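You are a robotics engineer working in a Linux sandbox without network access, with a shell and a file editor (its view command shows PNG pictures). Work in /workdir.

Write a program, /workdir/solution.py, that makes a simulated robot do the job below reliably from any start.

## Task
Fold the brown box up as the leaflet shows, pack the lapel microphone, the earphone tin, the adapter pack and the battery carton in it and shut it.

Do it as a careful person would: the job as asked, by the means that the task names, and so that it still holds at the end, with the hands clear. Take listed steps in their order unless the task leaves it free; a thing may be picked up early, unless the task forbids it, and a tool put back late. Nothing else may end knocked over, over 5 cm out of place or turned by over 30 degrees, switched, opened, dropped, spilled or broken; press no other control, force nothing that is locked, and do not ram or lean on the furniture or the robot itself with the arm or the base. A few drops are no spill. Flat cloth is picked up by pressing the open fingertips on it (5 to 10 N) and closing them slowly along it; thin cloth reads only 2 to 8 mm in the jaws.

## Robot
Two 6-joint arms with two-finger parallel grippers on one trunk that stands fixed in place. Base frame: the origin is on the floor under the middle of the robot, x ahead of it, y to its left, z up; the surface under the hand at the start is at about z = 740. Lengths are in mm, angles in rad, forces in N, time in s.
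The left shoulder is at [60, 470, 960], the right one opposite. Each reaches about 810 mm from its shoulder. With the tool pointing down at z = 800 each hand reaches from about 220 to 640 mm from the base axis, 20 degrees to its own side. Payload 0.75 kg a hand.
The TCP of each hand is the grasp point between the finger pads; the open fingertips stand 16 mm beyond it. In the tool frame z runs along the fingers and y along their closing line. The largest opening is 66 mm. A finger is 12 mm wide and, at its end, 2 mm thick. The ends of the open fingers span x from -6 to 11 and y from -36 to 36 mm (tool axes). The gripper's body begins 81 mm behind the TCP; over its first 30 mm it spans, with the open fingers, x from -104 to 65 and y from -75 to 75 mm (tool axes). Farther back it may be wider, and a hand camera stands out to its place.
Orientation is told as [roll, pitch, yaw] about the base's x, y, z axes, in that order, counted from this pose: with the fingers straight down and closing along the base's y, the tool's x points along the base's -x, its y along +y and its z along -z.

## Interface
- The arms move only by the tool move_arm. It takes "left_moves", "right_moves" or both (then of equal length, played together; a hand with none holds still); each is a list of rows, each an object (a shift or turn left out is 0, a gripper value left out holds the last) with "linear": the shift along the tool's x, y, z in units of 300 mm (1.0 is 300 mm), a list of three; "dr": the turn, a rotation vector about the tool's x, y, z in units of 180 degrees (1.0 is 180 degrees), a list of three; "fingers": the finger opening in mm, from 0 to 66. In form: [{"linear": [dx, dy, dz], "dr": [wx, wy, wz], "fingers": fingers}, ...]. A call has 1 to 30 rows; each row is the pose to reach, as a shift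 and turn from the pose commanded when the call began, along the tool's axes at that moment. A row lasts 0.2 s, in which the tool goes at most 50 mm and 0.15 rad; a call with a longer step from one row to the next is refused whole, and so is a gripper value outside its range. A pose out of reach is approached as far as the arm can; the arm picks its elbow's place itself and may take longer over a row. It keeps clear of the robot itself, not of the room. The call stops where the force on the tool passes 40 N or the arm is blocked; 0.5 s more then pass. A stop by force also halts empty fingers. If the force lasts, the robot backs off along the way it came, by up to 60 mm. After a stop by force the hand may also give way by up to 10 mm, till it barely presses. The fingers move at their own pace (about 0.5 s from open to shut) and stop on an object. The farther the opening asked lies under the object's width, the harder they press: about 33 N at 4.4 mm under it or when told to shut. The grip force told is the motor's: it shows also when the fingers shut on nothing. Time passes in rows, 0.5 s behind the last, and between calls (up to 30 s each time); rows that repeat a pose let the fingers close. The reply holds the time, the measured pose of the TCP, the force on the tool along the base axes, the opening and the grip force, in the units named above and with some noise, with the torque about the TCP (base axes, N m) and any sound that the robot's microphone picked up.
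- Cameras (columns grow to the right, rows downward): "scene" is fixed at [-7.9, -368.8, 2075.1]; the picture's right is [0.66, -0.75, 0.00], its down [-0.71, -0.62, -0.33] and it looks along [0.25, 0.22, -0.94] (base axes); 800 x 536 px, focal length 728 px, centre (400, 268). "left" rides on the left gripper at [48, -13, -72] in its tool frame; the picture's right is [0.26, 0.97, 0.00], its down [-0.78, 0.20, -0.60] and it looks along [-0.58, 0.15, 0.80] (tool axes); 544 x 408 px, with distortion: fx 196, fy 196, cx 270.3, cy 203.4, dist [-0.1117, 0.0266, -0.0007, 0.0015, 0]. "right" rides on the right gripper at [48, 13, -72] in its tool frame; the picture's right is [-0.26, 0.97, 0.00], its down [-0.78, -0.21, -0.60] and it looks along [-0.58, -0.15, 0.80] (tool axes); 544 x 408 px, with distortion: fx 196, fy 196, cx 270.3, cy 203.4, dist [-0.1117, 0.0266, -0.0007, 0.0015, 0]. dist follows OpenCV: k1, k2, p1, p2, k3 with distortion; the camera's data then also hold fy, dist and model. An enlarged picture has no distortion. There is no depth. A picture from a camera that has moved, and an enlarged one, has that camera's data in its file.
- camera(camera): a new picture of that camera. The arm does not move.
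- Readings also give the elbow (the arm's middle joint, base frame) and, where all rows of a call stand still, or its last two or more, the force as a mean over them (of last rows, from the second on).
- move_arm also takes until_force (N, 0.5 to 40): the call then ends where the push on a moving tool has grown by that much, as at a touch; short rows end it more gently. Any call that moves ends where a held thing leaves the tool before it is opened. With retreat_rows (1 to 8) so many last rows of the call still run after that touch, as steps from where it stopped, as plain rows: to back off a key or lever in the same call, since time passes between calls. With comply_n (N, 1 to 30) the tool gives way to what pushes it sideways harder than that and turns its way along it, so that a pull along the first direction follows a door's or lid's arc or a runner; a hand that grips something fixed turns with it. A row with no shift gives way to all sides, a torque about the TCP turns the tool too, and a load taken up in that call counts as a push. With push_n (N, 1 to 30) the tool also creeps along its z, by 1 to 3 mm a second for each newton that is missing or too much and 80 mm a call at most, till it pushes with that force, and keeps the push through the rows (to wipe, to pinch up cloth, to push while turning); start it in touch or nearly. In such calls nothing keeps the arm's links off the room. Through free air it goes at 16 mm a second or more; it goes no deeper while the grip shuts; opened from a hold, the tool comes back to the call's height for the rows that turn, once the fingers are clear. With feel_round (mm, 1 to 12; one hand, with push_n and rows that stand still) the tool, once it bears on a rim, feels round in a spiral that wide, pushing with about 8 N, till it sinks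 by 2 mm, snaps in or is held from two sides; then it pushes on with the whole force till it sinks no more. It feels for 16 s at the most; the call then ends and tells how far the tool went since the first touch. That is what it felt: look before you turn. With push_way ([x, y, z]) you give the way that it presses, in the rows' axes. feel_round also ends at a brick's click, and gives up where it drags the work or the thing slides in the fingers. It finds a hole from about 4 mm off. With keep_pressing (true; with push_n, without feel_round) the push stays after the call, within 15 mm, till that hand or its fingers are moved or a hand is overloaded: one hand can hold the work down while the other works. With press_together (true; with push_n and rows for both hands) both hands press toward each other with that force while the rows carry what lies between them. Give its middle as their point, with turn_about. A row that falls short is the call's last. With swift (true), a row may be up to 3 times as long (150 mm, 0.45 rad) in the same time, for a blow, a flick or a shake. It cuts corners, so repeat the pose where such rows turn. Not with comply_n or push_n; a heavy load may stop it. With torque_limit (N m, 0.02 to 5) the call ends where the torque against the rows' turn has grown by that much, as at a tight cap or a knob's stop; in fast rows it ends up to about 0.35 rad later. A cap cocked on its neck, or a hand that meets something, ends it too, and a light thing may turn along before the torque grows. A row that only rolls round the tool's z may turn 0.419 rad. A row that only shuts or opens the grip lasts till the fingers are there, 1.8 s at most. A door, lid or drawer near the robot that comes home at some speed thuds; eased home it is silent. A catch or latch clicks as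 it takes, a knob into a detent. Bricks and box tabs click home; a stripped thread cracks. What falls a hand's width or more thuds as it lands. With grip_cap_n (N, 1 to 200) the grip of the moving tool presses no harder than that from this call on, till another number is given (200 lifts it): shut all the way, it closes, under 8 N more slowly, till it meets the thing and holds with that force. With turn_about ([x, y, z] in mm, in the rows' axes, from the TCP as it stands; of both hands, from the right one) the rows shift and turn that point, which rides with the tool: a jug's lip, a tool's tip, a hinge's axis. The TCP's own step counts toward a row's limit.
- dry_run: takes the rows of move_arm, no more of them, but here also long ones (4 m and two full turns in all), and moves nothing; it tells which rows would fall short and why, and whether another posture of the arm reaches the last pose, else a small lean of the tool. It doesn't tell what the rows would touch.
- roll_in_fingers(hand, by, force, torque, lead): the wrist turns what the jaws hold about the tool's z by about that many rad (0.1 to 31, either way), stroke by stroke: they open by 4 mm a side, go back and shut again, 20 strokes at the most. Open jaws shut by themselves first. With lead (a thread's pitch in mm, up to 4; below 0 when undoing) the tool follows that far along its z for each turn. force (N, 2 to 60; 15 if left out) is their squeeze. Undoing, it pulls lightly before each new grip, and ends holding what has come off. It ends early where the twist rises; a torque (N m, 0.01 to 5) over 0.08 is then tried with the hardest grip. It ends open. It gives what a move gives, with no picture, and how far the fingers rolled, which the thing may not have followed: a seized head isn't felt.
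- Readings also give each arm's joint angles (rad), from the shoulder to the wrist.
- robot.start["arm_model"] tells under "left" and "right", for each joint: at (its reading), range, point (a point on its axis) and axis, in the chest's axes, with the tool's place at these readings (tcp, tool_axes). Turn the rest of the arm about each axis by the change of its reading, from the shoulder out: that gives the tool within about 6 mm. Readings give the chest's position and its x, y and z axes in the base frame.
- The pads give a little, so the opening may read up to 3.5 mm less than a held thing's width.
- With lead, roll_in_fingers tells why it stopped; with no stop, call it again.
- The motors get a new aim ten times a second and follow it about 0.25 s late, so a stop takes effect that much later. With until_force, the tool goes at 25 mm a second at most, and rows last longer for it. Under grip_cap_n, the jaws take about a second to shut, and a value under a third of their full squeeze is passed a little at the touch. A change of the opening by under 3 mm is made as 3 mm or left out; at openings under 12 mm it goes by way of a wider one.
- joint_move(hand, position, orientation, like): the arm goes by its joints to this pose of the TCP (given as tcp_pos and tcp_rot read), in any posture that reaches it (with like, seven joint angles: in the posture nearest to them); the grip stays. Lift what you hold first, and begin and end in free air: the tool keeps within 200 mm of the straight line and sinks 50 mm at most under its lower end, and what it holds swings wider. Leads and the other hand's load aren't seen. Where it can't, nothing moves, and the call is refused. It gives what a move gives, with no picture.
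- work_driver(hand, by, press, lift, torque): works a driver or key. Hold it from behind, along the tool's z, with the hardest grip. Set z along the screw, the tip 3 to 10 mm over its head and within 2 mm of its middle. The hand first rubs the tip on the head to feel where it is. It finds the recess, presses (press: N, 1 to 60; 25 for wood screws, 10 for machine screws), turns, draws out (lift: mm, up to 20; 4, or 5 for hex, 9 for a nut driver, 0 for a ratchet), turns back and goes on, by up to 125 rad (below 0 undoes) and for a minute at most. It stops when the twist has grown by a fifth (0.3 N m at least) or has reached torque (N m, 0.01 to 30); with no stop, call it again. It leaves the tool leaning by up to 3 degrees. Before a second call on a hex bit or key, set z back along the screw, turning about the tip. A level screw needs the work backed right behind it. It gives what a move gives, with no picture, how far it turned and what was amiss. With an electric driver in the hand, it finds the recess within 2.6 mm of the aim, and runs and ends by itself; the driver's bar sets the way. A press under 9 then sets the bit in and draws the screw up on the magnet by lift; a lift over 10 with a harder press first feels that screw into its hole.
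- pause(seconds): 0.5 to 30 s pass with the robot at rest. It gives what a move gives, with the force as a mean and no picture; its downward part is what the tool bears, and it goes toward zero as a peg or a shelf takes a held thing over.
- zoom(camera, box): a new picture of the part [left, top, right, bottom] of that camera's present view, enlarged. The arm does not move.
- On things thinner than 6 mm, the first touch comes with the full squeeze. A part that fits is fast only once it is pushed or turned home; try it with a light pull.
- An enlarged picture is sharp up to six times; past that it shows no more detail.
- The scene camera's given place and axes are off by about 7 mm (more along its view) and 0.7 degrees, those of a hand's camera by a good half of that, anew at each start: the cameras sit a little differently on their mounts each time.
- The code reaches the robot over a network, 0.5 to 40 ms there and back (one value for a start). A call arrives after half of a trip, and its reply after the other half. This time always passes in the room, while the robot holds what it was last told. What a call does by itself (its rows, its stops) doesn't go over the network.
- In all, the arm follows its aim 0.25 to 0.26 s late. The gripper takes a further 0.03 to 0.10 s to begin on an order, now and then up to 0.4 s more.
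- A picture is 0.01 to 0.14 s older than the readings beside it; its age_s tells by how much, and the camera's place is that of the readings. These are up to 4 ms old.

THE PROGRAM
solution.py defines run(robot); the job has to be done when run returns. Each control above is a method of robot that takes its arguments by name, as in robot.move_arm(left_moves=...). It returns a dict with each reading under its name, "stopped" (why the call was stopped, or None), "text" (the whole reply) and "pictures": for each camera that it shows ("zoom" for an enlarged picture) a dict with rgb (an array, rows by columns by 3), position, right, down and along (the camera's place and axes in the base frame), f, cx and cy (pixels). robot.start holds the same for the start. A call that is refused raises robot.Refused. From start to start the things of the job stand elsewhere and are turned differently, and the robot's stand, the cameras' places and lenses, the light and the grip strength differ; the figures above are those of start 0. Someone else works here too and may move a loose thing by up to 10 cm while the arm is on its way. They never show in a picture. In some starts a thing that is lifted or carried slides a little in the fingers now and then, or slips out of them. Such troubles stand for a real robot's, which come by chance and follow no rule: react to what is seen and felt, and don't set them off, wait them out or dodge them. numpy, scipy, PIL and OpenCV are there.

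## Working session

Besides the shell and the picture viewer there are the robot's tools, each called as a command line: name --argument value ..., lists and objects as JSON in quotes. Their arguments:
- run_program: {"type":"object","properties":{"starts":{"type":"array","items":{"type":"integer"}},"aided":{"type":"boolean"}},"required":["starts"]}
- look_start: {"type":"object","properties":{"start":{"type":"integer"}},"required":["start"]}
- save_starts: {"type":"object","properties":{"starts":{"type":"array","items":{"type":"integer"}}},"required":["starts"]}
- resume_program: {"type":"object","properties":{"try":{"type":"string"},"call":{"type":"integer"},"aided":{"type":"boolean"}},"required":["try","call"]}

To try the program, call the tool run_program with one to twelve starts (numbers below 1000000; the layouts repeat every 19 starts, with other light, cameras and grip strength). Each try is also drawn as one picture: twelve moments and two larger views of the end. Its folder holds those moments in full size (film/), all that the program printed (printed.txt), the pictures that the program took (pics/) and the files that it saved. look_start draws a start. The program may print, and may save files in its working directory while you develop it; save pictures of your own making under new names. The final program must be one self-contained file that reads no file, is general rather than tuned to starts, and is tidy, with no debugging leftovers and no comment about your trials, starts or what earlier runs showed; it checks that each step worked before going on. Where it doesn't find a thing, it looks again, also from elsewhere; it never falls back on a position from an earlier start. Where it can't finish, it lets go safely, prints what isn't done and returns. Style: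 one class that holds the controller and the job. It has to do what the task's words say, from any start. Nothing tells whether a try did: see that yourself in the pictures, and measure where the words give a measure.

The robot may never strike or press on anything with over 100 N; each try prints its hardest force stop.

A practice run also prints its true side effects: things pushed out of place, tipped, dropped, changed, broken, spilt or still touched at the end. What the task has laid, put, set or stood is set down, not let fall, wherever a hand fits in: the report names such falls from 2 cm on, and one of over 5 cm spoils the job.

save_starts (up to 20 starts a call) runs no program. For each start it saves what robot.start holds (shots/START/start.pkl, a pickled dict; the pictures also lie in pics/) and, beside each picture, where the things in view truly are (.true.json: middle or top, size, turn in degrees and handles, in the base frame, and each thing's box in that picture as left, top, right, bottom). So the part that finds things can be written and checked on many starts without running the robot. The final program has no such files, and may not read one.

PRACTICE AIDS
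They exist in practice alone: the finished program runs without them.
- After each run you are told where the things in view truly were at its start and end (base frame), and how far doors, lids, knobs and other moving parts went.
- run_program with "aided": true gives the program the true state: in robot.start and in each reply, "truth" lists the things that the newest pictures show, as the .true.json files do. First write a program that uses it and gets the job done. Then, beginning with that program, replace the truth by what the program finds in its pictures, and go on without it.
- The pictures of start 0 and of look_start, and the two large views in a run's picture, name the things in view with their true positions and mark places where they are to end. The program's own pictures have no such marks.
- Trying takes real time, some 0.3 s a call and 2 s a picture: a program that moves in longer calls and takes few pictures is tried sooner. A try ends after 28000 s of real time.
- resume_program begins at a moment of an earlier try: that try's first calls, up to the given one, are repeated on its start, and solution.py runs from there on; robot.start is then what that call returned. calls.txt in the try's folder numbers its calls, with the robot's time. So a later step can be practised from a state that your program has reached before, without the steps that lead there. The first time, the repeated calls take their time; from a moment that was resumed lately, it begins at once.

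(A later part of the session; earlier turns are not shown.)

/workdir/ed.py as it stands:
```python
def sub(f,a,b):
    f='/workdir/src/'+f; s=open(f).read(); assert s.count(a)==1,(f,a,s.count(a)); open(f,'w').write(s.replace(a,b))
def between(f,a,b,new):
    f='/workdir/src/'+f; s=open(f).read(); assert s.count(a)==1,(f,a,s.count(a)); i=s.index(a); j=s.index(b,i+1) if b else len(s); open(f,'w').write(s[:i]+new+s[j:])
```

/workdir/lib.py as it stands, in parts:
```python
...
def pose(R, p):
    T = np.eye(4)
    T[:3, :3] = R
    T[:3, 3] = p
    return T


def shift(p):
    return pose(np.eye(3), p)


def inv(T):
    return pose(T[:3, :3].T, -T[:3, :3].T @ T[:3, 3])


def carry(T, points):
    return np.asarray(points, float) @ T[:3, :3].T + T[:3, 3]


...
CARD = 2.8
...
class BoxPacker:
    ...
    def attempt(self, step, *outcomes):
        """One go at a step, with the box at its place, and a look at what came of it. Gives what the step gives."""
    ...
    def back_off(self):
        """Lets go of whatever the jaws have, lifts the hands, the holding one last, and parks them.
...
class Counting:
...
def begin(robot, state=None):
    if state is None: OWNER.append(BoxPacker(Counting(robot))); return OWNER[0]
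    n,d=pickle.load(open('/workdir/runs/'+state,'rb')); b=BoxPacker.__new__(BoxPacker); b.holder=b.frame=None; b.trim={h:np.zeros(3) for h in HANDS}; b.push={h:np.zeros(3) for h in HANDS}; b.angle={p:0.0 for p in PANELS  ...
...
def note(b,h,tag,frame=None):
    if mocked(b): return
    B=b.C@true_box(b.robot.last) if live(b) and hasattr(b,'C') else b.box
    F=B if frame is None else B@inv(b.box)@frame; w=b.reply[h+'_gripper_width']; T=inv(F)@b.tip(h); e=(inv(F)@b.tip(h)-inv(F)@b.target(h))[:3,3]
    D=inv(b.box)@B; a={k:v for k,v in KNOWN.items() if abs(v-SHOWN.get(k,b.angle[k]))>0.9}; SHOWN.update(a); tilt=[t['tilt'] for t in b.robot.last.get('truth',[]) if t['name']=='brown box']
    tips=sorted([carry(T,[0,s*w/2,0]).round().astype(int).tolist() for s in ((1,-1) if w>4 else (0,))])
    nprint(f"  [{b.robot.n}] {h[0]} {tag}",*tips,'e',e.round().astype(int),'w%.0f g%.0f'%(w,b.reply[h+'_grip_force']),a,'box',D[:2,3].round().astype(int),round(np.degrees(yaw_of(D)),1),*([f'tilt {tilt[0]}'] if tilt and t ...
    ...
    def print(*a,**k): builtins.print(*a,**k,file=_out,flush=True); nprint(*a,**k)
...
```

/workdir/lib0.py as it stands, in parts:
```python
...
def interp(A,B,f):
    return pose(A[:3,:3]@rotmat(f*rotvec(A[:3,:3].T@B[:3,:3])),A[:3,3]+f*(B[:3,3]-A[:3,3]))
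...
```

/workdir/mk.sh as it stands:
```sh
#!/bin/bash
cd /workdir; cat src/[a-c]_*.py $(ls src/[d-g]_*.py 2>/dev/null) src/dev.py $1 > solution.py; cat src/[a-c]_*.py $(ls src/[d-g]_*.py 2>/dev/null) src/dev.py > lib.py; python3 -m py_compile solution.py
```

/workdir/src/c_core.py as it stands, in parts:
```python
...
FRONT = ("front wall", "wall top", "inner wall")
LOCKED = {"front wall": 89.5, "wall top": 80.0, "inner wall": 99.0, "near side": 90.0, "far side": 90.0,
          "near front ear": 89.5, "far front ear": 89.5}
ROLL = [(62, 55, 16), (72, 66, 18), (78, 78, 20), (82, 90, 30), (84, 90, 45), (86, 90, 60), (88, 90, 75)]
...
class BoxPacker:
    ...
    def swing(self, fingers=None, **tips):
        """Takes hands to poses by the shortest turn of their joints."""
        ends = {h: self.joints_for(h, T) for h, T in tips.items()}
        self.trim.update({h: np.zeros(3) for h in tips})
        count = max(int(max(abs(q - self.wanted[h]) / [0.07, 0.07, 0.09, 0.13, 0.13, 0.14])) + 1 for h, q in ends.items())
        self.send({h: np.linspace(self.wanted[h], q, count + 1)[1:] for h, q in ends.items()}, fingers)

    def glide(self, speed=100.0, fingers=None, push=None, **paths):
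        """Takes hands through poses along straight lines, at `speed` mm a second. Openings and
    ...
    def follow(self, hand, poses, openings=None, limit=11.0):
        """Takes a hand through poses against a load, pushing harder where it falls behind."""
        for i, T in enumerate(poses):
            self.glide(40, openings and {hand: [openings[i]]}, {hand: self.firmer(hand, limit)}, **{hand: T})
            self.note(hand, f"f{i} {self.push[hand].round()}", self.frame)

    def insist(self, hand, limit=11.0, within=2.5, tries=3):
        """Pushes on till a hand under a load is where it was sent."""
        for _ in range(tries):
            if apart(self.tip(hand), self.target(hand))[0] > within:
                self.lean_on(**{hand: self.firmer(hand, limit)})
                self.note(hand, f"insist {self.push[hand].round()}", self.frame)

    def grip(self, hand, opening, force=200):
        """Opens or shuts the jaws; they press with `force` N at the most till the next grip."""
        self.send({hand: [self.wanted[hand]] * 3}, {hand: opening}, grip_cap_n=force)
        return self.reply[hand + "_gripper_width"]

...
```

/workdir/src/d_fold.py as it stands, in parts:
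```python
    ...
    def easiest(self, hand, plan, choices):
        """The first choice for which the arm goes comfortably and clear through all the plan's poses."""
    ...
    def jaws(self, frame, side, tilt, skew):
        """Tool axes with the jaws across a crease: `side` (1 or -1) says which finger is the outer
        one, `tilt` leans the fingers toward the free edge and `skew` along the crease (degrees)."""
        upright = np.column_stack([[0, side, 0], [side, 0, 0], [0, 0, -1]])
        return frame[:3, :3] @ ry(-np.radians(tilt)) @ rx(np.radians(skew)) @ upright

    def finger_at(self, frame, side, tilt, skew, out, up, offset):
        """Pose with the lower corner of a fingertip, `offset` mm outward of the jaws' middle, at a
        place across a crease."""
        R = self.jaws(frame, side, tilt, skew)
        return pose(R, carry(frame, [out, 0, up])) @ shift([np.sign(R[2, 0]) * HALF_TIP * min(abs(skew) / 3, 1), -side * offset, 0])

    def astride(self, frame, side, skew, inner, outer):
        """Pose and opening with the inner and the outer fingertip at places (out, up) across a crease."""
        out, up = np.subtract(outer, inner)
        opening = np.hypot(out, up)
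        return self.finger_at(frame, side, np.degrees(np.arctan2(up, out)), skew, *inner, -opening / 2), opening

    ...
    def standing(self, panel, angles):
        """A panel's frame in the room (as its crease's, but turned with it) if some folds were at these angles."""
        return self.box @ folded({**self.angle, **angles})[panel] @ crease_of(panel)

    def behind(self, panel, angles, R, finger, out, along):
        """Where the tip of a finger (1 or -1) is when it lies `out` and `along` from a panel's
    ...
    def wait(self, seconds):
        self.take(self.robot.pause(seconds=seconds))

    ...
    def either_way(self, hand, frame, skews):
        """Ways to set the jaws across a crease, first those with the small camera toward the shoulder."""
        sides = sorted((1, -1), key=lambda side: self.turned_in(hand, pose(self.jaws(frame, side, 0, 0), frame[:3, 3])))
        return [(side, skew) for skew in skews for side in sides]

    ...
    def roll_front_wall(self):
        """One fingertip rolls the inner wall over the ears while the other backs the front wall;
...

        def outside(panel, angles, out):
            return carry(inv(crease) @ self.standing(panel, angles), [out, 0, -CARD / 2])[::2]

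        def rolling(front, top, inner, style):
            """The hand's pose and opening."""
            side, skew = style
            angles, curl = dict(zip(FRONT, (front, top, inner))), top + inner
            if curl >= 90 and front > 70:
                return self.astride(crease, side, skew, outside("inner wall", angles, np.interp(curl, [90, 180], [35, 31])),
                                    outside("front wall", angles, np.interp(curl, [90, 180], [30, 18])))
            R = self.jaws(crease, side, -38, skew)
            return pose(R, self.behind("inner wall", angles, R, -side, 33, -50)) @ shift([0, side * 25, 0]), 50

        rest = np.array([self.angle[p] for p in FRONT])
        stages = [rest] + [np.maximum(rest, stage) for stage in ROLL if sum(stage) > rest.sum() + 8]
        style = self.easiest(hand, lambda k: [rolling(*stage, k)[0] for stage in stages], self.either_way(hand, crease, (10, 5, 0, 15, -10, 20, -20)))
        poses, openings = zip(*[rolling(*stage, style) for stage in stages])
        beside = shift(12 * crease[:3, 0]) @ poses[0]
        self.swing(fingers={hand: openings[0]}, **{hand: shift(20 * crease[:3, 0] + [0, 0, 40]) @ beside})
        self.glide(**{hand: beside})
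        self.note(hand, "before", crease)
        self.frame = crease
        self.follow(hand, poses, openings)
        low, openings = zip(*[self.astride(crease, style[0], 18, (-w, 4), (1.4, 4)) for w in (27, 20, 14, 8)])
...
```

```bash
cd /workdir && for s in 104 105 109 110 111 112 113; do echo == $s; awk '/STEP fold_front_roll_front_wall/{p=1} /STEP slide/{p=0} p' runs/057_start$s*/notes.txt | grep -E "STEP|STOP|SOUND|SEE| f0| f5| f2|shut|up |down |held|before" | sed 's/  */ /g; s/, /,/g; s/\[ /[/g; s/{} //; s/'"'"'//g' | sed -E 's/(near|far) (front |back )?(ear|side): [0-9.]+,?//g' | cut -c1-150; done
```

```text
== 104
STEP fold_front_roll_front_wall 406
 [414] r before [37,2,74] [76,2,44] e [1 2 -3] w50 g0 box [0 0] -0.0
 [415] r f0 [-2. -2. 3.] [24,1,76] [63,1,46] e [0 1 -1] w50 g0 {front wall: 50.7} box [0 0] -0.0
 [417] r f2 [-4. -3. 4.] [-18,2,68] [21,2,38] e [1 2 2] w50 g0 {front wall: 76.6,wall top: 63.0,inner wall: 9.9,} box [0 0] -0.0
 [421] r f5 [-2. -2. 1.] [-31,5,34] [1,5,28] e [-3 -1 4] w33 g3 {wall top: 98.1,inner wall: 22.9,} box [0 0] -0.0
 [428] r f0 [1. 1. -2.] [-27,5,11] [2,5,10] e [-1 2 5] w28 g2 {front wall: 90.5,inner wall: 56.6} box [2 2] 0.3
 [429] r f0 [1. 1. -4.] [-22,5,10] [2,4,9] e [-3 2 4] w24 g10 {front wall: 88.8,inner wall: 62.6} box [2 2] 0.3
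 [431] r f2 [-2. -3. -5.] [-13,4,11] [2,4,10] e [-4 1 5] w14 g19 {wall top: 73.8,inner wall: 97.6} box [2 1] -0.0
 [432] r shut [-12,4,11] [2,4,10] e [-4 1 5] w14 g17 {wall top: 72.8,inner wall: 99.4} box [2 1] -0.0
 [433] r up 4 [-7,4,11] [1,4,11] e [-1 0 1] w8 g23 {front wall: 90.0,wall top: 70.3,inner wall: 109.9} box [2 1] -0.2
 [434] r down 0 [-7,4,11] [1,4,11] e [-1 1 7] w8 g23 {inner wall: 109.0} box [2 1] -0.2
 [435] r down 6 [-7,5,10] [2,4,10] e [-1 1 6] w9 g24 {wall top: 78.4,inner wall: 102.0} box [2 1] -0.2
SOUND 436 heard: click,click [heard]
 [436] r down 12 [-7,5,8] [4,5,10] e [0 1 6] w12 g26 {wall top: 80.2,inner wall: 100.3} box [2 2] -0.3 heard: click,click
 [437] r held [-7,5,8] [4,5,11] e [0 1 6] w12 g27 box [2 2] -0.2
SEE 444 fold_front_roll_front_wall [453. 98.] 0.2 {front wall: 90.2,wall top: 75.0,inner wall: 99.1,} | TRUE {wall top: 80}
== 105
STEP fold_front_roll_front_wall 394
 [402] r before [29,-3,79] [68,-3,48] e [-2 -2 2] w50 g0 box [1 -1] 0.3
 [403] r f0 [1. 0. -1.] [20,-1,78] [58,-1,47] e [0 0 1] w50 g0 box [1 -1] 0.3
 [405] r f2 [1. 1. -2.] [-20,1,68] [19,1,37] e [1 2 1] w50 g0 {front wall: 73.1,wall top: 65.1,inner wall: 13.6,} box [1 -1] 0.3
 [408] r f5 [1. 1. -4.] [-32,5,34] [0,4,28] e [-2 0 4] w33 g2 {wall top: 97.9,inner wall: 24.3} box [1 -1] 0.3
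 [414] r f0 [1. 1. -1.] [-28,5,9] [0,5,9] e [0 2 3] w28 g2 box [2 -1] 0.4
 [415] r f0 [1. 1. -3.] [-24,6,9] [0,5,9] e [-2 2 3] w24 g14 {front wall: 88.7,wall top: 95.9,inner wall: 63.5} box [2 0] 0.3
 [417] r f2 [-2. -3. -3.] [-15,6,10] [0,5,10] e [-3 1 4] w15 g23 {wall top: 73.7,inner wall: 97.6} box [1 0] 0.3
 [418] r shut [-9,5,10] [-1,5,10] e [-1 1 4] w8 g22 {front wall: 89.9,wall top: 70.7,inner wall: 109.4} box [1 0] 0.3
 [419] r down 0 [-9,5,10] [-1,5,10] e [-1 1 6] w8 g22 box [1 0] 0.3
 [420] r down 6 [-9,5,9] [0,5,10] e [0 1 6] w9 g23 {wall top: 78.5,inner wall: 101.9} box [1 0] 0.3
SOUND 421 heard: click,click [heard]
 [421] r down 12 [-9,6,8] [3,5,10] e [1 2 5] w12 g24 {wall top: 79.9,inner wall: 100.5} box [1 0] 0.3 heard: click,click
 [422] r held [-9,6,8] [3,5,10] e [0 2 5] w12 g24 box [1 1] 0.1
SEE 429 fold_front_roll_front_wall [451. 92.] 3.2 {front wall: 90.4,wall top: 77.1,inner wall: 96.2,} | 
== 109
STEP fold_front_roll_front_wall 372
 [380] r before [35,0,76] [74,-1,46] e [1 0 -2] w50 g0 box [0 0] 0.3
 [381] r f0 [-0. 0. 1.] [21,0,77] [61,-1,47] e [0 0 -1] w50 g0 box [0 0] 0.3
 [383] r f2 [-2. -1. 2.] [-18,2,68] [21,1,38] e [1 2 1] w50 g0 {front wall: 73.3,wall top: 65.2,inner wall: 12.7} box [0 0] 0.3
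 [387] r f5 [-1. -2. 0.] [-31,5,35] [0,4,29] e [-4 -1 4] w32 g3 {wall top: 97.7,inner wall: 24.4} box [0 0] 0.3
 [392] r f0 [1. 2. -3.] [-27,2,9] [1,2,9] e [-1 -2 3] w28 g2 box [1 1] 0.4
 [393] r f0 [3. 3. -6.] [-23,3,9] [1,2,8] e [-3 -1 3] w24 g17 {front wall: 88.7,wall top: 95.5,inner wall: 64.1} box [1 1] 0.3
 [395] r f2 [3. 1. -8.] [-14,2,9] [1,2,8] e [-4 -1 3] w15 g19 {wall top: 73.9,inner wall: 97.3} box [1 1] 0.3
 [396] r shut [-8,2,9] [1,2,8] e [-2 -1 3] w9 g17 {front wall: 89.9,wall top: 71.1,inner wall: 109.0} box [1 1] 0.4
 [397] r down 0 [-8,2,8] [0,2,8] e [-2 -1 5] w9 g17 box [1 1] 0.4
SOUND 398 heard: click,click [heard]
 [398] r down 6 [-8,2,7] [1,2,8] e [-1 -1 4] w9 g19 {wall top: 79.4,inner wall: 101.0} box [1 1] 0.4 heard: click,click
 [399] r held [-8,3,7] [1,2,8] e [-1 -1 4] w9 g32 box [2 2] 0.4
SEE 406 fold_front_roll_front_wall [435. 92.] 4.5 {front wall: 90.4,wall top: 80.0,inner wall: 99.1,} | TRUE {}
== 110
STEP fold_front_roll_front_wall 359
 [367] r before [33,3,75] [73,3,45] e [1 2 -1] w50 g0 box [0 -1] -0.2
 [368] r f0 [-2. -2. 2.] [20,0,76] [59,0,46] e [0 0 -1] w50 g0 box [0 -1] -0.2
 [370] r f2 [-3. -3. 3.] [-20,3,68] [20,2,37] e [0 2 1] w50 g0 {front wall: 73.8,wall top: 66.9,inner wall: 13.1,} box [0 -1] -0.2
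 [374] r f5 [-3. -5. 2.] [-32,5,34] [0,5,28] e [-3 -1 3] w33 g2 {wall top: 98.0,inner wall: 28.6,} box [0 -1] -0.0
 [378] r f0 [-0. -1. 0.] [-29,7,13] [-1,7,12] e [-2 2 7] w28 g2 {inner wall: 56.6} box [0 0] 0.1
 [379] r f0 [0. 0. -3.] [-25,8,12] [0,7,11] e [-3 3 6] w24 g9 {front wall: 88.7,wall top: 96.3,inner wall: 63.0} box [0 0] 0.1
 [381] r f2 [-2. -3. -6.] [-17,7,12] [-1,7,12] e [-5 1 6] w17 g18 {wall top: 78.2,inner wall: 90.2} box [0 -1] -0.2
 [382] r shut [-17,7,12] [0,7,12] e [-5 1 6] w16 g17 {wall top: 76.9,inner wall: 92.3} box [0 -1] -0.2
 [383] r up 4 [-14,7,12] [0,7,12] e [-3 0 2] w14 g14 {wall top: 73.1,inner wall: 98.9} box [-1 -2] -0.6
 [384] r up 8 [-9,7,12] [0,7,12] e [0 -1 -2] w8 g23 {front wall: 90.0,wall top: 70.4,inner wall: 109.7} box [-1 -2] -0.8
 [385] r down 0 [-9,7,12] [-1,7,12] e [0 -1 8] w8 g23 {wall top: 72.1,inner wall: 108.0} box [-1 -2] -0.8
SOUND 386 heard: click,click [heard]
 [386] r down 6 [-9,7,11] [0,7,12] e [0 -1 8] w9 g23 {wall top: 79.5,inner wall: 100.9} box [-1 -2] -0.8 heard: click,click
 [387] r held [-9,7,11] [0,7,12] e [-1 0 8] w9 g23 box [-1 -2] -0.8
SEE 394 fold_front_roll_front_wall [434. 99.] 4.4 {front wall: 90.5,wall top: 80.4,inner wall: 100.0,} | 
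== 111
STEP fold_front_roll_front_wall 389
 [397] r before [34,2,74] [74,1,44] e [3 2 -3] w50 g0 box [0 -1] -0.2
 [398] r f0 [-1. 0. 1.] [19,1,76] [59,1,45] e [0 1 -1] w50 g0 box [0 -1] -0.2
 [400] r f2 [-2. -0. 3.] [-19,2,69] [20,2,38] e [1 2 2] w50 g0 {inner wall: 10.1,front wall: 75.7,wall top: 64.8,} box [1 -1] -0.2
 [403] r f5 [-3. -3. 3.] [-33,4,34] [1,4,28] e [-3 -1 4] w34 g1 {inner wall: 26.2,wall top: 97.8} box [1 -1] -0.2
 [409] r f0 [2. 2. -3.] [-28,1,10] [0,1,10] e [-2 -2 4] w28 g2 {inner wall: 58.5,front wall: 89.4} box [2 0] 0.0
 [410] r f0 [4. 4. -6.] [-24,2,10] [0,2,10] e [-3 -1 4] w23 g17 {inner wall: 67.8,wall top: 92.8} box [2 1] -0.0
 [412] r f2 [4. 3. -9.] [-13,2,10] [0,2,10] e [-4 -1 5] w13 g21 {inner wall: 102.1,wall top: 71.5} box [2 1] 0.0
 [413] r shut [-9,2,10] [-1,2,10] e [-2 -1 4] w8 g25 {inner wall: 109.2} box [2 1] 0.0
 [414] r down 0 [-9,2,10] [-1,2,10] e [-2 -1 6] w8 g25 box [2 1] 0.0
 [415] r down 6 [-9,2,9] [0,2,10] e [-2 -1 6] w9 g27 {inner wall: 101.9,front wall: 90.5,wall top: 78.6} box [2 1] 0.0
SOUND 416 heard: click,click [heard]
 [416] r down 12 [-9,3,8] [2,2,10] e [-1 0 5] w12 g33 {inner wall: 100.0,wall top: 80.5} box [3 1] 0.2 heard: click,click
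 [417] r held [-9,2,8] [3,2,10] e [-1 1 5] w12 g33 box [3 2] 0.3
SEE 424 fold_front_roll_front_wall [452. 96.] 1.8 {front wall: 88.9,wall top: 79.7,inner wall: 98.6,} | 
== 112
STEP fold_front_roll_front_wall 379
 [387] r before [36,3,75] [76,3,45] e [3 2 -2] w50 g0 box [0 0] -0.1
 [388] r f0 [-1. -0. 2.] [22,2,77] [61,2,47] e [0 1 0] w50 g0 box [0 0] -0.1
 [390] r f2 [-4. -2. 3.] [-18,4,68] [21,4,38] e [1 3 2] w50 g0 {front wall: 77.3,wall top: 61.7,inner wall: 11.8,} box [0 0] -0.1
 [394] r f5 [-3. -3. 1.] [-31,5,36] [1,4,29] e [-3 -2 5] w32 g4 {wall top: 97.4,inner wall: 23.0} box [0 0] -0.1
 [401] r f0 [1. 0. 0.] [-26,6,11] [2,6,11] e [-1 1 5] w28 g2 {front wall: 89.6,inner wall: 57.7} box [0 1] 0.0
 [402] r f0 [2. 3. -4.] [-22,7,11] [1,6,11] e [-2 1 5] w23 g10 {wall top: 95.9,inner wall: 63.5} box [1 1] -0.1
 [406] r f2 [2. 2. -8.] [-8,6,11] [2,6,11] e [-1 1 5] w9 g3 {wall top: 78.5,inner wall: 101.8} box [0 2] -0.1
 [407] r shut [-7,6,11] [1,6,11] e [-1 1 5] w8 g32 box [0 2] -0.1
 [408] r down 0 [-7,7,11] [1,7,11] e [-1 1 7] w8 g33 {wall top: 79.4} box [0 2] -0.1
SOUND 409 heard: click,click [heard]
 [409] r down 6 [-7,7,9] [1,7,10] e [-1 2 6] w9 g33 {front wall: 90.5,wall top: 80.8,inner wall: 99.7} box [0 2] 0.0 heard: click,click
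 [410] r held [-7,7,9] [1,7,10] e [-1 2 6] w9 g32 box [0 2] 0.0
SEE 417 fold_front_roll_front_wall [442. 99.] 3.6 {front wall: 90.6,wall top: 80.0,inner wall: 98.6,} | 
== 113
STEP fold_front_roll_front_wall 333
 [341] r before [36,1,77] [75,1,47] e [1 1 0] w50 g0 box [0 0] -0.1
 [342] r f0 [0. 1. -0.] [24,2,77] [63,1,46] e [1 1 -1] w50 g0 box [0 0] -0.1
 [344] r f2 [-1. 0. 0.] [-18,3,68] [21,3,37] e [1 3 1] w50 g0 {front wall: 76.3,wall top: 64.5,inner wall: 9.9,} box [0 0] -0.1
 [348] r f5 [-1. 0. -2.] [-32,5,34] [1,5,28] e [-3 -1 3] w33 g3 {wall top: 98.0,inner wall: 23.7,} box [0 0] -0.2
 [353] r f0 [1. 1. -1.] [-28,8,15] [1,8,14] e [0 4 9] w29 g4 {inner wall: 53.6} box [1 0] 0.0
 [354] r f0 [2. 3. -6.] [-22,8,14] [1,8,14] e [-2 4 8] w23 g7 {wall top: 96.8,inner wall: 61.0} box [2 0] -0.1
 [356] r f2 [1. 2. -11.] [-18,8,14] [1,8,14] e [-6 4 8] w20 g21 {wall top: 89.0,inner wall: 73.6} box [2 0] -0.1
 [357] r shut [-18,8,14] [1,8,14] e [-6 4 8] w20 g20 {inner wall: 74.5} box [2 0] -0.1
 [358] r up 4 [-18,8,14] [1,8,14] e [-5 3 4] w19 g20 {wall top: 87.7,inner wall: 75.5} box [1 0] -0.2
 [359] r up 8 [-18,8,14] [1,7,14] e [-4 1 0] w19 g20 {inner wall: 76.6} box [0 -1] -0.6
 [360] r up 11 [-17,8,14] [2,8,14] e [-3 -1 -3] w19 g19 {wall top: 85.5,inner wall: 78.8} box [-2 -2] -0.9
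 [361] r down 0 [-17,8,14] [1,8,14] e [-3 -1 10] w18 g19 box [-2 -2] -0.9
 [362] r down 6 [-18,8,12] [1,8,14] e [-3 -1 9] w20 g20 {front wall: 90.5,wall top: 79.7,inner wall: 85.1} box [-2 -2] -0.9
 [363] r down 12 [-19,9,10] [3,8,14] e [-3 0 8] w22 g24 {wall top: 78.8,inner wall: 86.2,} box [-2 -2] -0.9
 [364] r held [-16,9,10] [4,9,13] e [-1 0 8] w20 g21 {wall top: 73.4,inner wall: 95.4} box [-2 -2] -1.0
STOP 365 stopped in row 1 (right hand): the force on the tool passed its limit at 40 N (the readings are from after the stop); the commanded pose is n
SEE 374 fold_front_roll_front_wall [430. 96.] 3.4 {front wall: 54.0,wall top: 78.7,inner wall: 27.1,} | TRUE {wall top: 57,inner wall: 54}
STEP fold_front_roll_front_wall 374
 [382] r before [5,-2,60] [44,-2,29] e [-1 -1 2] w50 g0 {front wall: 52.1,wall top: 56.6,inner wall: 54.3,} box [1 -1] 0.1
 [383] r f0 [1. 1. -2.] [-6,-1,58] [32,-1,27] e [0 0 0] w50 g0 box [1 -1] 0.1
 [385] r f2 [2. 4. -3.] [-32,6,40] [4,5,27] e [0 1 1] w38 g1 {front wall: 84.5,wall top: 62.0,inner wall: 58.5} box [1 -1] 0.1
 [388] r f5 [1. 3. -5.] [-17,6,21] [1,5,22] e [0 1 1] w19 g2 {wall top: 85.1,inner wall: 77.7} box [1 -1] 0.1
 [390] r f0 [1. 1. 1.] [-27,5,10] [2,4,10] e [1 0 5] w29 g2 {front wall: 88.6,wall top: 81.6,inner wall: 74.0} box [1 -1] 0.1
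 [392] r f0 [3. 5. -3.] [-21,5,10] [2,5,9] e [0 2 4] w22 g3 {wall top: 78.8,inner wall: 84.0} box [2 0] 0.1
 [394] r f2 [3. 5. -7.] [-14,6,10] [1,5,10] e [-3 2 4] w15 g20 {wall top: 74.0,inner wall: 97.2} box [2 0] 0.1
 [395] r shut [-13,6,10] [1,5,10] e [-2 2 4] w14 g18 {wall top: 72.9,inner wall: 99.2} box [2 0] 0.1
 [396] r up 4 [-11,5,10] [1,5,10] e [-2 2 0] w12 g15 {wall top: 70.8,inner wall: 103.1} box [2 0] 0.1
 [397] r up 8 [-7,5,10] [1,5,10] e [0 1 -4] w8 g23 {front wall: 89.9,inner wall: 109.4} box [2 0] 0.3
 [398] r down 0 [-8,5,10] [0,5,10] e [1 2 6] w8 g23 box [2 -1] 0.3
 [399] r down 6 [-7,6,8] [1,5,9] e [1 2 5] w9 g24 {wall top: 78.2,inner wall: 102.2} box [2 0] 0.3
SOUND 400 heard: click,click [heard]
 [400] r down 12 [-7,6,7] [4,6,9] e [2 3 4] w12 g24 {wall top: 79.5,inner wall: 100.9} box [2 0] 0.1 heard: click,click
 [401] r held [-8,6,7] [4,6,9] e [2 3 4] w12 g24 box [2 1] 0.4
SEE 408 fold_front_roll_front_wall [433. 97.] 3.8 {front wall: 91.0,wall top: 80.9,inner wall: 98.3,} | 
```

```bash
cd /workdir && cp -r src tmp/src_057 && python3 - <<'Q'
from ed import *
between('d_fold.py','    def roll_front_wall(self):',None,'''    def roll_front_wall(self):
        """One fingertip rolls the inner wall over the ears while the other backs the front wall.
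        An inner wall that is curled already has to clear the ears first."""
        hand, crease = "right", self.crease("front wall", -50)

        def outside(panel, angles, out, off=0):
            return carry(inv(crease) @ self.standing(panel, angles), [out, 0, -CARD / 2 - off])[::2]

        def rolling(front, top, inner, off, style):
            """The hand's pose and opening, with the inner fingertip `off` mm from the inner wall."""
            side, skew = style
            angles, curl = dict(zip(FRONT, (front, top, inner))), top + inner
            if off or (curl >= 90 and front > 70):
                return self.astride(crease, side, skew, outside("inner wall", angles, np.interp(curl, [90, 180], [35, 31]), off),
                                    outside("front wall", angles, np.interp(curl, [90, 180], [30, 18])))
            R = self.jaws(crease, side, -38, skew)
            return pose(R, self.behind("inner wall", angles, R, -side, 33, -50)) @ shift([0, side * 25, 0]), 50

        front, top, inner = (self.angle[p] for p in FRONT)
        if front > 78:
            stages = [(90, 90, 50, 8)]
        elif top + inner > 88:
            stages = [(a, 54, 45, 12) for a in (50, 60, 70, 80, 89)] + [(89, 65, 55, 0), (89, 78, 62, 0), (89, 88, 75, 0)]
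        else:
            rest = np.array([front, top, inner])
            stages = [(*rest, 0)] + [(*np.maximum(rest, stage), 0) for stage in ROLL if sum(stage) > rest.sum() + 8]
        style = self.easiest(hand, lambda k: [rolling(*stage, k)[0] for stage in stages], self.either_way(hand, crease, (10, 5, 0, 15, -10, 20, -20)))
        poses, openings = zip(*[rolling(*stage, style) for stage in stages])
        aside = crease[:3, 0] * (front <= 78)
        self.swing(fingers={hand: openings[0]}, **{hand: shift(32 * aside + [0, 0, 45]) @ poses[0]})
        self.glide(**{hand: shift(12 * aside) @ poses[0]})
        self.note(hand, "before", crease)
        self.frame = crease
        self.follow(hand, poses, openings)
        self.seat_tabs(hand, crease, style[0])

    def seat_tabs(self, hand, crease, side):
        """The jaws squeeze the rolled wall just above the floor, where alone its tabs don't jam on
        their way to the slots; the inner finger then draws them down."""
        low, openings = zip(*[self.astride(crease, side, 18, (-w, 4), (1.4, 4)) for w in (27, 20, 14, 8)])
        self.glide(speed=30, fingers={hand: 28}, push={hand: [0, 0, 0]}, **{hand: shift([0, 0, 18]) @ low[0]})
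        for _ in range(3):
            self.follow(hand, low[:1], openings[:1])
            self.insist(hand, 11, 1.5)
            self.follow(hand, low[1:], openings[1:])
            self.grip(hand, 0)
            self.note(hand, "shut", crease)
            for lift in (4, 8, 11):
                if self.reply[hand + "_gripper_width"] > 9.5:
                    self.glide(speed=15, **{hand: shift([0, 0, lift]) @ low[-1]})
                    self.note(hand, f"up {lift}", crease)
            for tilt in (0, 6, 12):
                if "click" not in self.sounds:
                    self.glide(speed=15, **{hand: shift([0, 0, -2]) @ self.finger_at(crease, side, tilt, 18, -3.3, 4, 0)})
                    self.note(hand, f"down {tilt}", crease)
            self.wait(3)
            self.note(hand, "held", crease)
            self.glide(speed=40, fingers={hand: 28}, push={hand: [0, 0, 0]}, **{hand: shift([0, 0, 4]) @ low[1]})
            self.note(hand, "open", crease)
            if "click" in self.sounds:
                break
        self.angle.update({p: LOCKED[p] for p in FRONT})
        self.glide(fingers={hand: 44}, **{hand: shift([0, 0, 90]) @ low[1]})
''')
Q
cat > e18.py <<'Q'
def run(robot):
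    b=begin(robot,STATE)
    try: b.attempt(partial(b.fold_front,b.roll_front_wall), dict(zip(FRONT, (56, 55, 25))))
    except GiveUp as e:
        print('GIVEUP',e,b.robot.n); b.back_off()
Q
cat > rs.sh <<'Q'
#!/bin/bash
# rs.sh eN.py RUN CALL : build for a resume
cd /workdir; d=$(basename $(ls -d runs/$2* | head -1)); (echo "STATE='$d/state_$3.pkl'"; cat $1) > tmp/e_resume.py; ./mk.sh tmp/e_resume.py; echo $d
Q
cat > nb.sh <<'Q'
#!/bin/bash
# nb.sh [run] : notes of the last run, without ear and side angles
cd /workdir; d=${1:+runs/$1*}; d=${d:-$(ls -d runs/* | tail -1)}
sed 's/  */ /g; s/, /,/g; s/\[ /[/g; s/{} //; s/'"'"'//g' $d/notes.txt | grep -v easiest | sed -E 's/(near|far) (back ear|side): [0-9.]+,?//g; s/(near|far) front ear: (8[0-9]|9[0-3])\.[0-9],?//g' | cut -c1-170
Q
chmod +x rs.sh nb.sh; ./rs.sh e18.py 057_start108 344
```

```text
057_start108
```

resume_program --try "057_start108" --call 344 --aided true

```text
start 108: the program ran to its end; ended at 689 s after 38 calls; force stops 0; side effects: none; picture: runs/058_start108/film.png
truly, at the start (base frame, mm): brown box middle [376.0, 34.0, 741.0], turned -8.0 degrees; lapel microphone middle [495.0, -279.0, 754.0], turned -89.0 degrees; brown box inside top [376.0, 36.0, 743.0], turned -8.0 degrees; earphone tin middle [414.0, -276.0, 754.0], turned -92.0 degrees; adapter pack middle [339.0, -273.0, 754.0], turned -95.0 degrees; battery carton middle [272.0, -271.0, 753.0], turned -88.0 degrees; goods tray middle [387.0, -275.0, 745.0], turned -92.0 degrees; brown box left side middle [256.0, 51.0, 741.0], turned to 0.0 degrees (shut 90.0, open 0.0); brown box left front ear middle [239.0, -65.0, 741.0], turned to -0.0 degrees (shut 90.0, open 0.0); brown box front wall middle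 [359.0, -81.0, 741.0], turned to -0.0 degrees (shut 90.0, open 0.0); brown box wall top middle [355.0, -109.0, 741.0], turned to -0.0 degrees (shut 90.0, open 0.0); brown box inner wall middle [351.0, -136.0, 741.0], turned to 0.0 degrees (shut 90.0, open 0.0); brown box left back ear middle [272.0, 166.0, 741.0], turned to 0.0 degrees (shut 90.0, open 0.0); brown box back wall middle [392.0, 149.0, 741.0], turned to -0.0 degrees (shut 90.0, open 0.0); brown box right side middle [495.0, 17.0, 741.0], turned to 0.0 degrees (shut 90.0, open 0.0); brown box right front ear middle [479.0, -99.0, 741.0], turned to -0.0 degrees (shut 90.0, open 0.0)
truly, at the end (base frame, mm): brown box middle [422.0, 92.0, 741.0], turned 4.0 degrees; lapel microphone middle [495.0, -279.0, 754.0], turned -89.0 degrees; brown box inside top [422.0, 94.0, 743.0], turned 4.0 degrees; earphone tin middle [414.0, -276.0, 754.0], turned -92.0 degrees; adapter pack middle [339.0, -273.0, 754.0], turned -95.0 degrees; battery carton middle [272.0, -271.0, 753.0], turned -88.0 degrees; brown box lid flap middle [398.0, 425.0, 742.0], turned to 0.1 degrees (shut 90.0, open 0.0); brown box left lid wing middle [295.0, 314.0, 742.0], turned to 0.1 degrees (shut 90.0, open 0.0); brown box lid middle [406.0, 319.0, 742.0], turned to -0.0 degrees (shut 90.0, open 0.0); goods tray middle [387.0, -275.0, 745.0], turned -92.0 degrees; brown box right lid wing middle [516.0, 330.0, 742.0], turned to 0.0 degrees (shut 90.0, open 0.0); brown box left back ear middle [347.0, 177.0, 766.0], turned to 86.7 degrees (shut 90.0, open 0.0); brown box back wall middle [414.0, 208.0, 742.0], turned to 0.0 degrees (shut 90.0, open 0.0)
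truly, parts that move: brown box left side turns from 90 (shut) to 0 (open) degrees: 0 at the start, 0 to 158.3 on the way, 90.1 at the end; brown box left front ear turns from 90 (shut) to 0 (open) degrees: -0 at the start, -70 to 144.6 on the way, 89.6 at the end; brown box front wall turns from 90 (shut) to 0 (open) degrees: -0 at the start, -0.3 to 90.6 on the way, 89.5 at the end; brown box wall top turns from 90 (shut) to 0 (open) degrees: -0 at the start, -0 to 98.4 on the way, 80.5 at the end; brown box inner wall turns from 90 (shut) to 0 (open) degrees: 0 at the start, -0.1 to 109.3 on the way, 98.5 at the end; brown box left back ear turns from 90 (shut) to 0 (open) degrees: 0 at the start, -69.9 to 146.3 on the way, 86.7 at the end; brown box back wall turns from 90 (shut) to 0 (open) degrees: -0 at the start, -0 to 0.2 on the way, 0 at the end; brown box right side turns from 90 (shut) to 0 (open) degrees: 0 at the start, 0 to 155.6 on the way, 90 at the end
```

```bash
cd /workdir && ./nb.sh; ./rs.sh e18.py 057_start108 437
```

```text
STEP fold_front_roll_front_wall 344
 [352] r before [32,0,75] [72,0,45] e [2 2 -1] w50 g0 {wall top: 50.7,inner wall: 11.3,} box [1 0] 0.1
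 [353] r f0 [-1. 0. 1.] [19,-1,75] [58,-1,45] e [1 0 -1] w50 g0 box [1 0] 0.1
 [354] r f1 [-1. 0. 1.] [-1,1,75] [39,1,45] e [1 2 0] w50 g0 {front wall: 63.8,wall top: 55.3} box [1 0] 0.1
 [355] r f2 [-2. -0. 2.] [-19,1,67] [20,0,37] e [1 2 1] w50 g1 {front wall: 73.7,wall top: 65.6,inner wall: 12.9,} box [1 0] 0.1
 [356] r f3 [-2. -1. 2.] [-34,1,56] [4,1,29] e [-3 -4 0] w46 g0 {front wall: 85.0,wall top: 73.9,inner wall: 14.6} box [1 0] 0.1
 [357] r f4 [-1. -1. 1.] [-35,3,41] [2,3,28] e [-3 -2 2] w39 g0 {front wall: 90.5,wall top: 89.3,inner wall: 17.3,} box [1 0] 0.1
 slip 358
 [359] r f5 [-1. -1. 0.] [-30,4,35] [1,3,29] e [-2 -1 4] w32 g3 {wall top: 97.3,inner wall: 23.3} box [1 0] 0.2
 slip 360
 [361] r f6 [0. -0. -2.] [-24,4,30] [1,3,29] e [-1 0 6] w25 g5 {wall top: 98.3,inner wall: 39.9} box [1 0] 0.2
 [362] r f7 [2. 2. -7.] [-19,6,24] [1,6,25] e [-1 2 4] w20 g7 {inner wall: 58.3} box [2 0] 0.2
 [364] r f0 [-0. -0. 0.] [-27,7,13] [1,6,13] e [1 3 7] w28 g3 {front wall: 89.6,wall top: 97.3,inner wall: 55.5} box [2 0] 0.2
 [365] r insist [1. 3. -5.] [-25,5,6] [1,5,6] e [1 2 0] w26 g15 {inner wall: 61.8} box [2 0] 0.2
 [366] r insist [1. 3. -5.] [-25,4,5] [1,4,5] e [1 1 -1] w26 g14 {inner wall: 62.7} box [2 0] 0.2
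 [367] r f0 [1. 4. -5.] [-23,4,6] [1,4,6] e [-1 1 0] w24 g11 {wall top: 91.0,inner wall: 70.6} box [2 0] 0.2
 [368] r f1 [-0. 2. -4.] [-21,5,6] [1,4,6] e [-3 0 0] w22 g16 {front wall: 88.6,wall top: 86.3,inner wall: 77.6} box [1 0] 0.1
 [369] r f2 [-2. -1. -2.] [-15,4,6] [1,4,6] e [-3 -1 0] w16 g14 {wall top: 74.9,inner wall: 95.5} box [0 -1] -0.2
 [370] r shut [-10,4,6] [1,4,6] e [0 -1 0] w11 g18 {front wall: 89.6,wall top: 69.9,inner wall: 106.7} box [1 -1] -0.2
 [371] r up 4 [-8,4,6] [1,4,6] e [1 -1 -4] w8 g16 {inner wall: 109.3} box [0 -2] -0.2
 [372] r down 0 [-8,4,6] [0,4,6] e [1 -1 2] w8 g16 {wall top: 71.1} box [0 -2] -0.2
 [373] r down 6 [-8,4,5] [1,4,6] e [1 -1 1] w9 g17 {front wall: 90.5,wall top: 78.5,inner wall: 101.9} box [0 -2] -0.2
SOUND 374 heard: click,click [heard]
 [374] r down 12 [-8,5,4] [4,4,6] e [3 0 1] w12 g20 {wall top: 79.6,inner wall: 100.8} box [1 -1] -0.2 heard: click,click
 [375] r held [-8,4,4] [4,4,6] e [2 1 1] w12 g20 box [2 -1] -0.1
 [376] r open [-25,4,12] [3,4,11] e [-1 0 2] w28 g0 {front wall: 89.5,wall top: 80.5,inner wall: 98.5} box [2 -1] -0.1
SEE 382 fold_front_roll_front_wall [423. 88.] 3.7 {front wall: 88.0,wall top: 71.7,inner wall: 105.9,} | TRUE {near front ear: 90,wall top: 80,inner wall: 98}
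057_start108
```

resume_program --try "057_start108" --call 437 --aided true

```text
start 108: the program ran to its end; ended at 848 s after 39 calls; force stops 1, the hardest at 41 N; side effects: none; picture: runs/059_start108/film.png
truly, at the start (base frame, mm): brown box middle [376.0, 34.0, 741.0], turned -8.0 degrees; lapel microphone middle [495.0, -279.0, 754.0], turned -89.0 degrees; brown box inside top [376.0, 36.0, 743.0], turned -8.0 degrees; earphone tin middle [414.0, -276.0, 754.0], turned -92.0 degrees; adapter pack middle [339.0, -273.0, 754.0], turned -95.0 degrees; battery carton middle [272.0, -271.0, 753.0], turned -88.0 degrees; goods tray middle [387.0, -275.0, 745.0], turned -92.0 degrees; brown box left side middle [256.0, 51.0, 741.0], turned to 0.0 degrees (shut 90.0, open 0.0); brown box left front ear middle [239.0, -65.0, 741.0], turned to -0.0 degrees (shut 90.0, open 0.0); brown box front wall middle [359.0, -81.0, 741.0], turned to -0.0 degrees (shut 90.0, open 0.0); brown box wall top middle [355.0, -109.0, 741.0], turned to -0.0 degrees (shut 90.0, open 0.0); brown box inner wall middle [351.0, -136.0, 741.0], turned to 0.0 degrees (shut 90.0, open 0.0); brown box left back ear middle [272.0, 166.0, 741.0], turned to 0.0 degrees (shut 90.0, open 0.0); brown box back wall middle [392.0, 149.0, 741.0], turned to -0.0 degrees (shut 90.0, open 0.0); brown box right side middle [495.0, 17.0, 741.0], turned to 0.0 degrees (shut 90.0, open 0.0); brown box right front ear middle [479.0, -99.0, 741.0], turned to -0.0 degrees (shut 90.0, open 0.0)
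truly, at the end (base frame, mm): brown box middle [427.0, 94.0, 741.0], turned 3.0 degrees; lapel microphone middle [495.0, -279.0, 754.0], turned -89.0 degrees; brown box inside top [427.0, 95.0, 743.0], turned 3.0 degrees; earphone tin middle [414.0, -276.0, 754.0], turned -92.0 degrees; adapter pack middle [339.0, -273.0, 754.0], turned -95.0 degrees; battery carton middle [272.0, -271.0, 753.0], turned -88.0 degrees; brown box lid flap middle [409.0, 427.0, 742.0], turned to 0.0 degrees (shut 90.0, open 0.0); brown box left lid wing middle [303.0, 318.0, 742.0], turned to 0.1 degrees (shut 90.0, open 0.0); brown box lid middle [415.0, 321.0, 742.0], turned to -0.1 degrees (shut 90.0, open 0.0); goods tray middle [387.0, -275.0, 745.0], turned -92.0 degrees; brown box right lid wing middle [525.0, 330.0, 742.0], turned to 0.0 degrees (shut 90.0, open 0.0); brown box left back ear middle [354.0, 180.0, 766.0], turned to 86.6 degrees (shut 90.0, open 0.0); brown box back wall middle [421.0, 210.0, 742.0], turned to 0.0 degrees (shut 90.0, open 0.0)
truly, parts that move: brown box left side turns from 90 (shut) to 0 (open) degrees: 0 at the start, 0 to 91.1 on the way, 90.5 at the end; brown box left front ear turns from 90 (shut) to 0 (open) degrees: -0 at the start, -0 to 103 on the way, 89.6 at the end; brown box front wall turns from 90 (shut) to 0 (open) degrees: -0 at the start, -0 to 91 on the way, 89.5 at the end; brown box wall top turns from 90 (shut) to 0 (open) degrees: -0 at the start, -0 to 98.2 on the way, 79.5 at the end; brown box inner wall turns from 90 (shut) to 0 (open) degrees: 0 at the start, 0 to 109.8 on the way, 99.5 at the end; brown box left back ear turns from 90 (shut) to 0 (open) degrees: 0 at the start, 0 to 86.8 on the way, 86.6 at the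 end; brown box back wall turns from 90 (shut) to 0 (open) degrees: -0 at the start, -0 to 0.2 on the way, 0 at the end; brown box right side turns from 90 (shut) to 0 (open) degrees: 0 at the start, 0 to 91.6 on the way, 90.9 at the end
```

```bash
cd /workdir && ./nb.sh; ./rs.sh e18.py 057_start108 419
```

```text
STEP fold_front_roll_front_wall 437
 [445] r before [14,-2,77] [26,-3,25] e [-3 -1 4] w54 g0 {front wall: 52.2,inner wall: 60.9,} box [1 -1] 0.4
 [446] r f0 [-0. -1. -1.] [8,4,76] [21,3,24] e [3 5 3] w54 g0 box [1 -1] 0.4
 [447] r f1 [-0. 0. -3.] [-6,-1,69] [16,-2,20] e [2 0 -5] w54 g0 {front wall: 54.8} box [1 -1] 0.4
 [448] r f2 [-1. -0. -0.] [-18,-2,68] [12,-3,23] e [2 -1 -4] w54 g1 {front wall: 64.6} box [1 -1] 0.4
 [449] r f3 [-1. 1. 1.] [-31,-2,64] [6,-3,25] e [1 -1 -3] w54 g2 {front wall: 78.3,} box [1 -1] 0.4
 [450] r f4 [-0. 1. 2.] [-42,0,65] [0,-1,32] e [0 1 3] w54 g2 {front wall: 90.5,} box [1 -1] 0.2
 [451] r f5 [0. 3. -0.] [-38,1,43] [1,1,31] e [0 3 5] w40 g1 box [2 -1] 0.4
 [452] r f6 [-0. 4. -3.] [-29,2,30] [1,2,26] e [0 4 3] w31 g2 {wall top: 64.4,inner wall: 70.3} box [2 0] 0.4
 slip 453
 [454] r f7 [-2. 3. -4.] [-16,0,21] [3,-1,22] e [2 2 2] w19 g3 {front wall: 88.4,wall top: 75.0,inner wall: 88.0} box [2 0] 0.2
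 [456] r f0 [2. 2. -0.] [-26,4,11] [2,4,10] e [1 1 5] w29 g2 {inner wall: 81.6} box [2 0] 0.2
 [457] r insist [4. 6. -4.] [-26,5,8] [2,5,8] e [2 2 2] w29 g2 {inner wall: 82.6} box [2 0] 0.2
 [458] r insist [4. 7. -6.] [-27,6,6] [2,5,6] e [1 3 0] w29 g3 {wall top: 73.9} box [2 0] 0.2
 [459] r insist [3. 6. -6.] [-27,6,6] [2,6,6] e [1 3 0] w29 g3 box [2 -1] 0.1
 slip 460
 [461] r f0 [2. 6. -5.] [-19,5,5] [2,5,5] e [2 2 -1] w21 g3 {inner wall: 92.3} box [2 -1] 0.1
 slip 462
 [463] r f1 [1. 5. -5.] [-15,4,5] [1,4,5] e [1 1 0] w16 g0 {front wall: 89.6,wall top: 69.9,inner wall: 106.2} box [2 -1] 0.1
 [464] r f2 [1. 5. -4.] [-10,4,5] [1,4,5] e [0 1 -1] w11 g9 {inner wall: 107.3} box [2 -1] 0.1
 [465] r shut [-8,4,5] [1,4,5] e [1 1 0] w8 g17 {inner wall: 109.8} box [2 -1] 0.1
 [466] r down 0 [-8,4,5] [1,4,5] e [1 1 1] w8 g16 box [2 -1] 0.1
 [467] r down 6 [-8,4,4] [1,4,5] e [1 1 1] w9 g18 {front wall: 90.5,wall top: 77.9,inner wall: 102.4} box [2 -1] 0.1
SOUND 468 heard: click,click [heard]
 [468] r down 12 [-8,4,3] [5,3,5] e [3 1 0] w13 g20 {wall top: 79.6,inner wall: 100.8} box [3 -1] 0.3 heard: click,click
 [469] r held [-8,3,3] [5,3,5] e [3 1 1] w13 g20 box [3 0] 0.4
 [470] r open [-25,2,11] [3,2,11] e [-1 0 2] w28 g0 {front wall: 89.5,inner wall: 99.5} box [3 0] 0.4
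SEE 476 fold_front_roll_front_wall [428. 89.] 2.8 {front wall: 87.4,wall top: 76.2,inner wall: 103.0,} | TRUE {near front ear: 90}
057_start108
```

```bash
cd /workdir && grep easiest runs/059*/notes.txt; python3 - <<'Q'
from ed import *
between('d_fold.py','        def outside(panel, angles, out, off=0):','        poses, openings = zip(*[rolling(*stage, style) for stage in stages])','''        def outside(panel, angles, out):
            return carry(inv(crease) @ self.standing(panel, angles), [out, 0, -CARD / 2])[::2]

        def rolling(front, top, inner, style):
            """The hand's pose and opening. With no angle for the inner wall it keeps off that."""
            side, skew = style
            R, angles = self.jaws(crease, side, -38, skew), dict(zip(FRONT, (front, top, inner or 0)))
            if inner is None:
                return pose(R, self.behind("front wall", angles, R, side, 32, -50)) @ shift([0, -side * 33, 0]), 66
            if top + inner < 90 or front <= 70:
                return pose(R, self.behind("inner wall", angles, R, -side, 33, -50)) @ shift([0, side * 25, 0]), 50
            return self.astride(crease, side, skew, outside("inner wall", angles, np.interp(top + inner, [90, 180], [35, 31])),
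                                outside("front wall", angles, np.interp(top + inner, [90, 180], [30, 18])))

        rest = np.array([self.angle[p] for p in FRONT])
        if rest[0] > 78:
            stages = [(90, 90, 40)]
        elif rest[1:].sum() > 88:
            stages = [(a, 0, None) for a in (48, 60, 70, 80, 89)] + [(89, 60, 45), (89, 65, 55), (89, 78, 62), (89, 88, 75)]
        else:
            stages = [rest] + [np.maximum(rest, stage) for stage in ROLL if sum(stage) > rest.sum() + 8]
        style = self.easiest(hand, lambda k: [rolling(*stage, k)[0] for stage in stages], self.either_way(hand, crease, (10, 5, 0, 15, -10, 20, -20)))
''')
sub('d_fold.py','aside = crease[:3, 0] * (front <= 78)','aside = crease[:3, 0] * (rest[0] <= 78)')
Q
./rs.sh e18.py 057_start108 437
```

```text
  easiest left (35, np.int64(-82)) 11.1
  easiest right (-1, 0) -14.1
057_start108
```

resume_program --try "057_start108" --call 437 --aided true

```text
start 108: the program ran to its end; ended at 845 s after 40 calls; force stops 0; side effects: none; picture: runs/060_start108/film.png
truly, at the start (base frame, mm): brown box middle [376.0, 34.0, 741.0], turned -8.0 degrees; lapel microphone middle [495.0, -279.0, 754.0], turned -89.0 degrees; brown box inside top [376.0, 36.0, 743.0], turned -8.0 degrees; earphone tin middle [414.0, -276.0, 754.0], turned -92.0 degrees; adapter pack middle [339.0, -273.0, 754.0], turned -95.0 degrees; battery carton middle [272.0, -271.0, 753.0], turned -88.0 degrees; goods tray middle [387.0, -275.0, 745.0], turned -92.0 degrees; brown box left side middle [256.0, 51.0, 741.0], turned to 0.0 degrees (shut 90.0, open 0.0); brown box left front ear middle [239.0, -65.0, 741.0], turned to -0.0 degrees (shut 90.0, open 0.0); brown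 box front wall middle [359.0, -81.0, 741.0], turned to -0.0 degrees (shut 90.0, open 0.0); brown box wall top middle [355.0, -109.0, 741.0], turned to -0.0 degrees (shut 90.0, open 0.0); brown box inner wall middle [351.0, -136.0, 741.0], turned to 0.0 degrees (shut 90.0, open 0.0); brown box left back ear middle [272.0, 166.0, 741.0], turned to 0.0 degrees (shut 90.0, open 0.0); brown box back wall middle [392.0, 149.0, 741.0], turned to -0.0 degrees (shut 90.0, open 0.0); brown box right side middle [495.0, 17.0, 741.0], turned to 0.0 degrees (shut 90.0, open 0.0); brown box right front ear middle [479.0, -99.0, 741.0], turned to -0.0 degrees (shut 90.0, open 0.0)
truly, at the end (base frame, mm): brown box middle [428.0, 95.0, 741.0], turned 3.0 degrees; lapel microphone middle [495.0, -279.0, 754.0], turned -89.0 degrees; brown box inside top [428.0, 97.0, 743.0], turned 3.0 degrees; earphone tin middle [414.0, -276.0, 754.0], turned -92.0 degrees; adapter pack middle [339.0, -273.0, 754.0], turned -95.0 degrees; battery carton middle [272.0, -271.0, 753.0], turned -88.0 degrees; brown box lid flap middle [408.0, 428.0, 742.0], turned to 0.0 degrees (shut 90.0, open 0.0); brown box left lid wing middle [303.0, 318.0, 742.0], turned to 0.1 degrees (shut 90.0, open 0.0); brown box lid middle [414.0, 322.0, 742.0], turned to -0.0 degrees (shut 90.0, open 0.0); goods tray middle [387.0, -275.0, 745.0], turned -92.0 degrees; brown box right lid wing middle [525.0, 332.0, 742.0], turned to 0.0 degrees (shut 90.0, open 0.0); brown box left back ear middle [354.0, 181.0, 766.0], turned to 86.5 degrees (shut 90.0, open 0.0); brown box back wall middle [421.0, 211.0, 742.0], turned to 0.0 degrees (shut 90.0, open 0.0)
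truly, parts that move: brown box left side turns from 90 (shut) to 0 (open) degrees: 0 at the start, 0 to 90.6 on the way, 90.3 at the end; brown box left front ear turns from 90 (shut) to 0 (open) degrees: -0 at the start, -0 to 92.1 on the way, 89.6 at the end; brown box front wall turns from 90 (shut) to 0 (open) degrees: -0 at the start, -0 to 90.6 on the way, 89.5 at the end; brown box wall top turns from 90 (shut) to 0 (open) degrees: -0 at the start, -0 to 79.7 on the way, 79.4 at the end; brown box inner wall turns from 90 (shut) to 0 (open) degrees: 0 at the start, 0 to 103.4 on the way, 99.6 at the end; brown box left back ear turns from 90 (shut) to 0 (open) degrees: 0 at the start, 0 to 86.6 on the way, 86.5 at the end; brown box back wall turns from 90 (shut) to 0 (open) degrees: -0 at the start, -0 to 0.3 on the way, 0 at the end; brown box right side turns from 90 (shut) to 0 (open) degrees: 0 at the start, 0 to 90.9 on the way, 90.6 at the end
```

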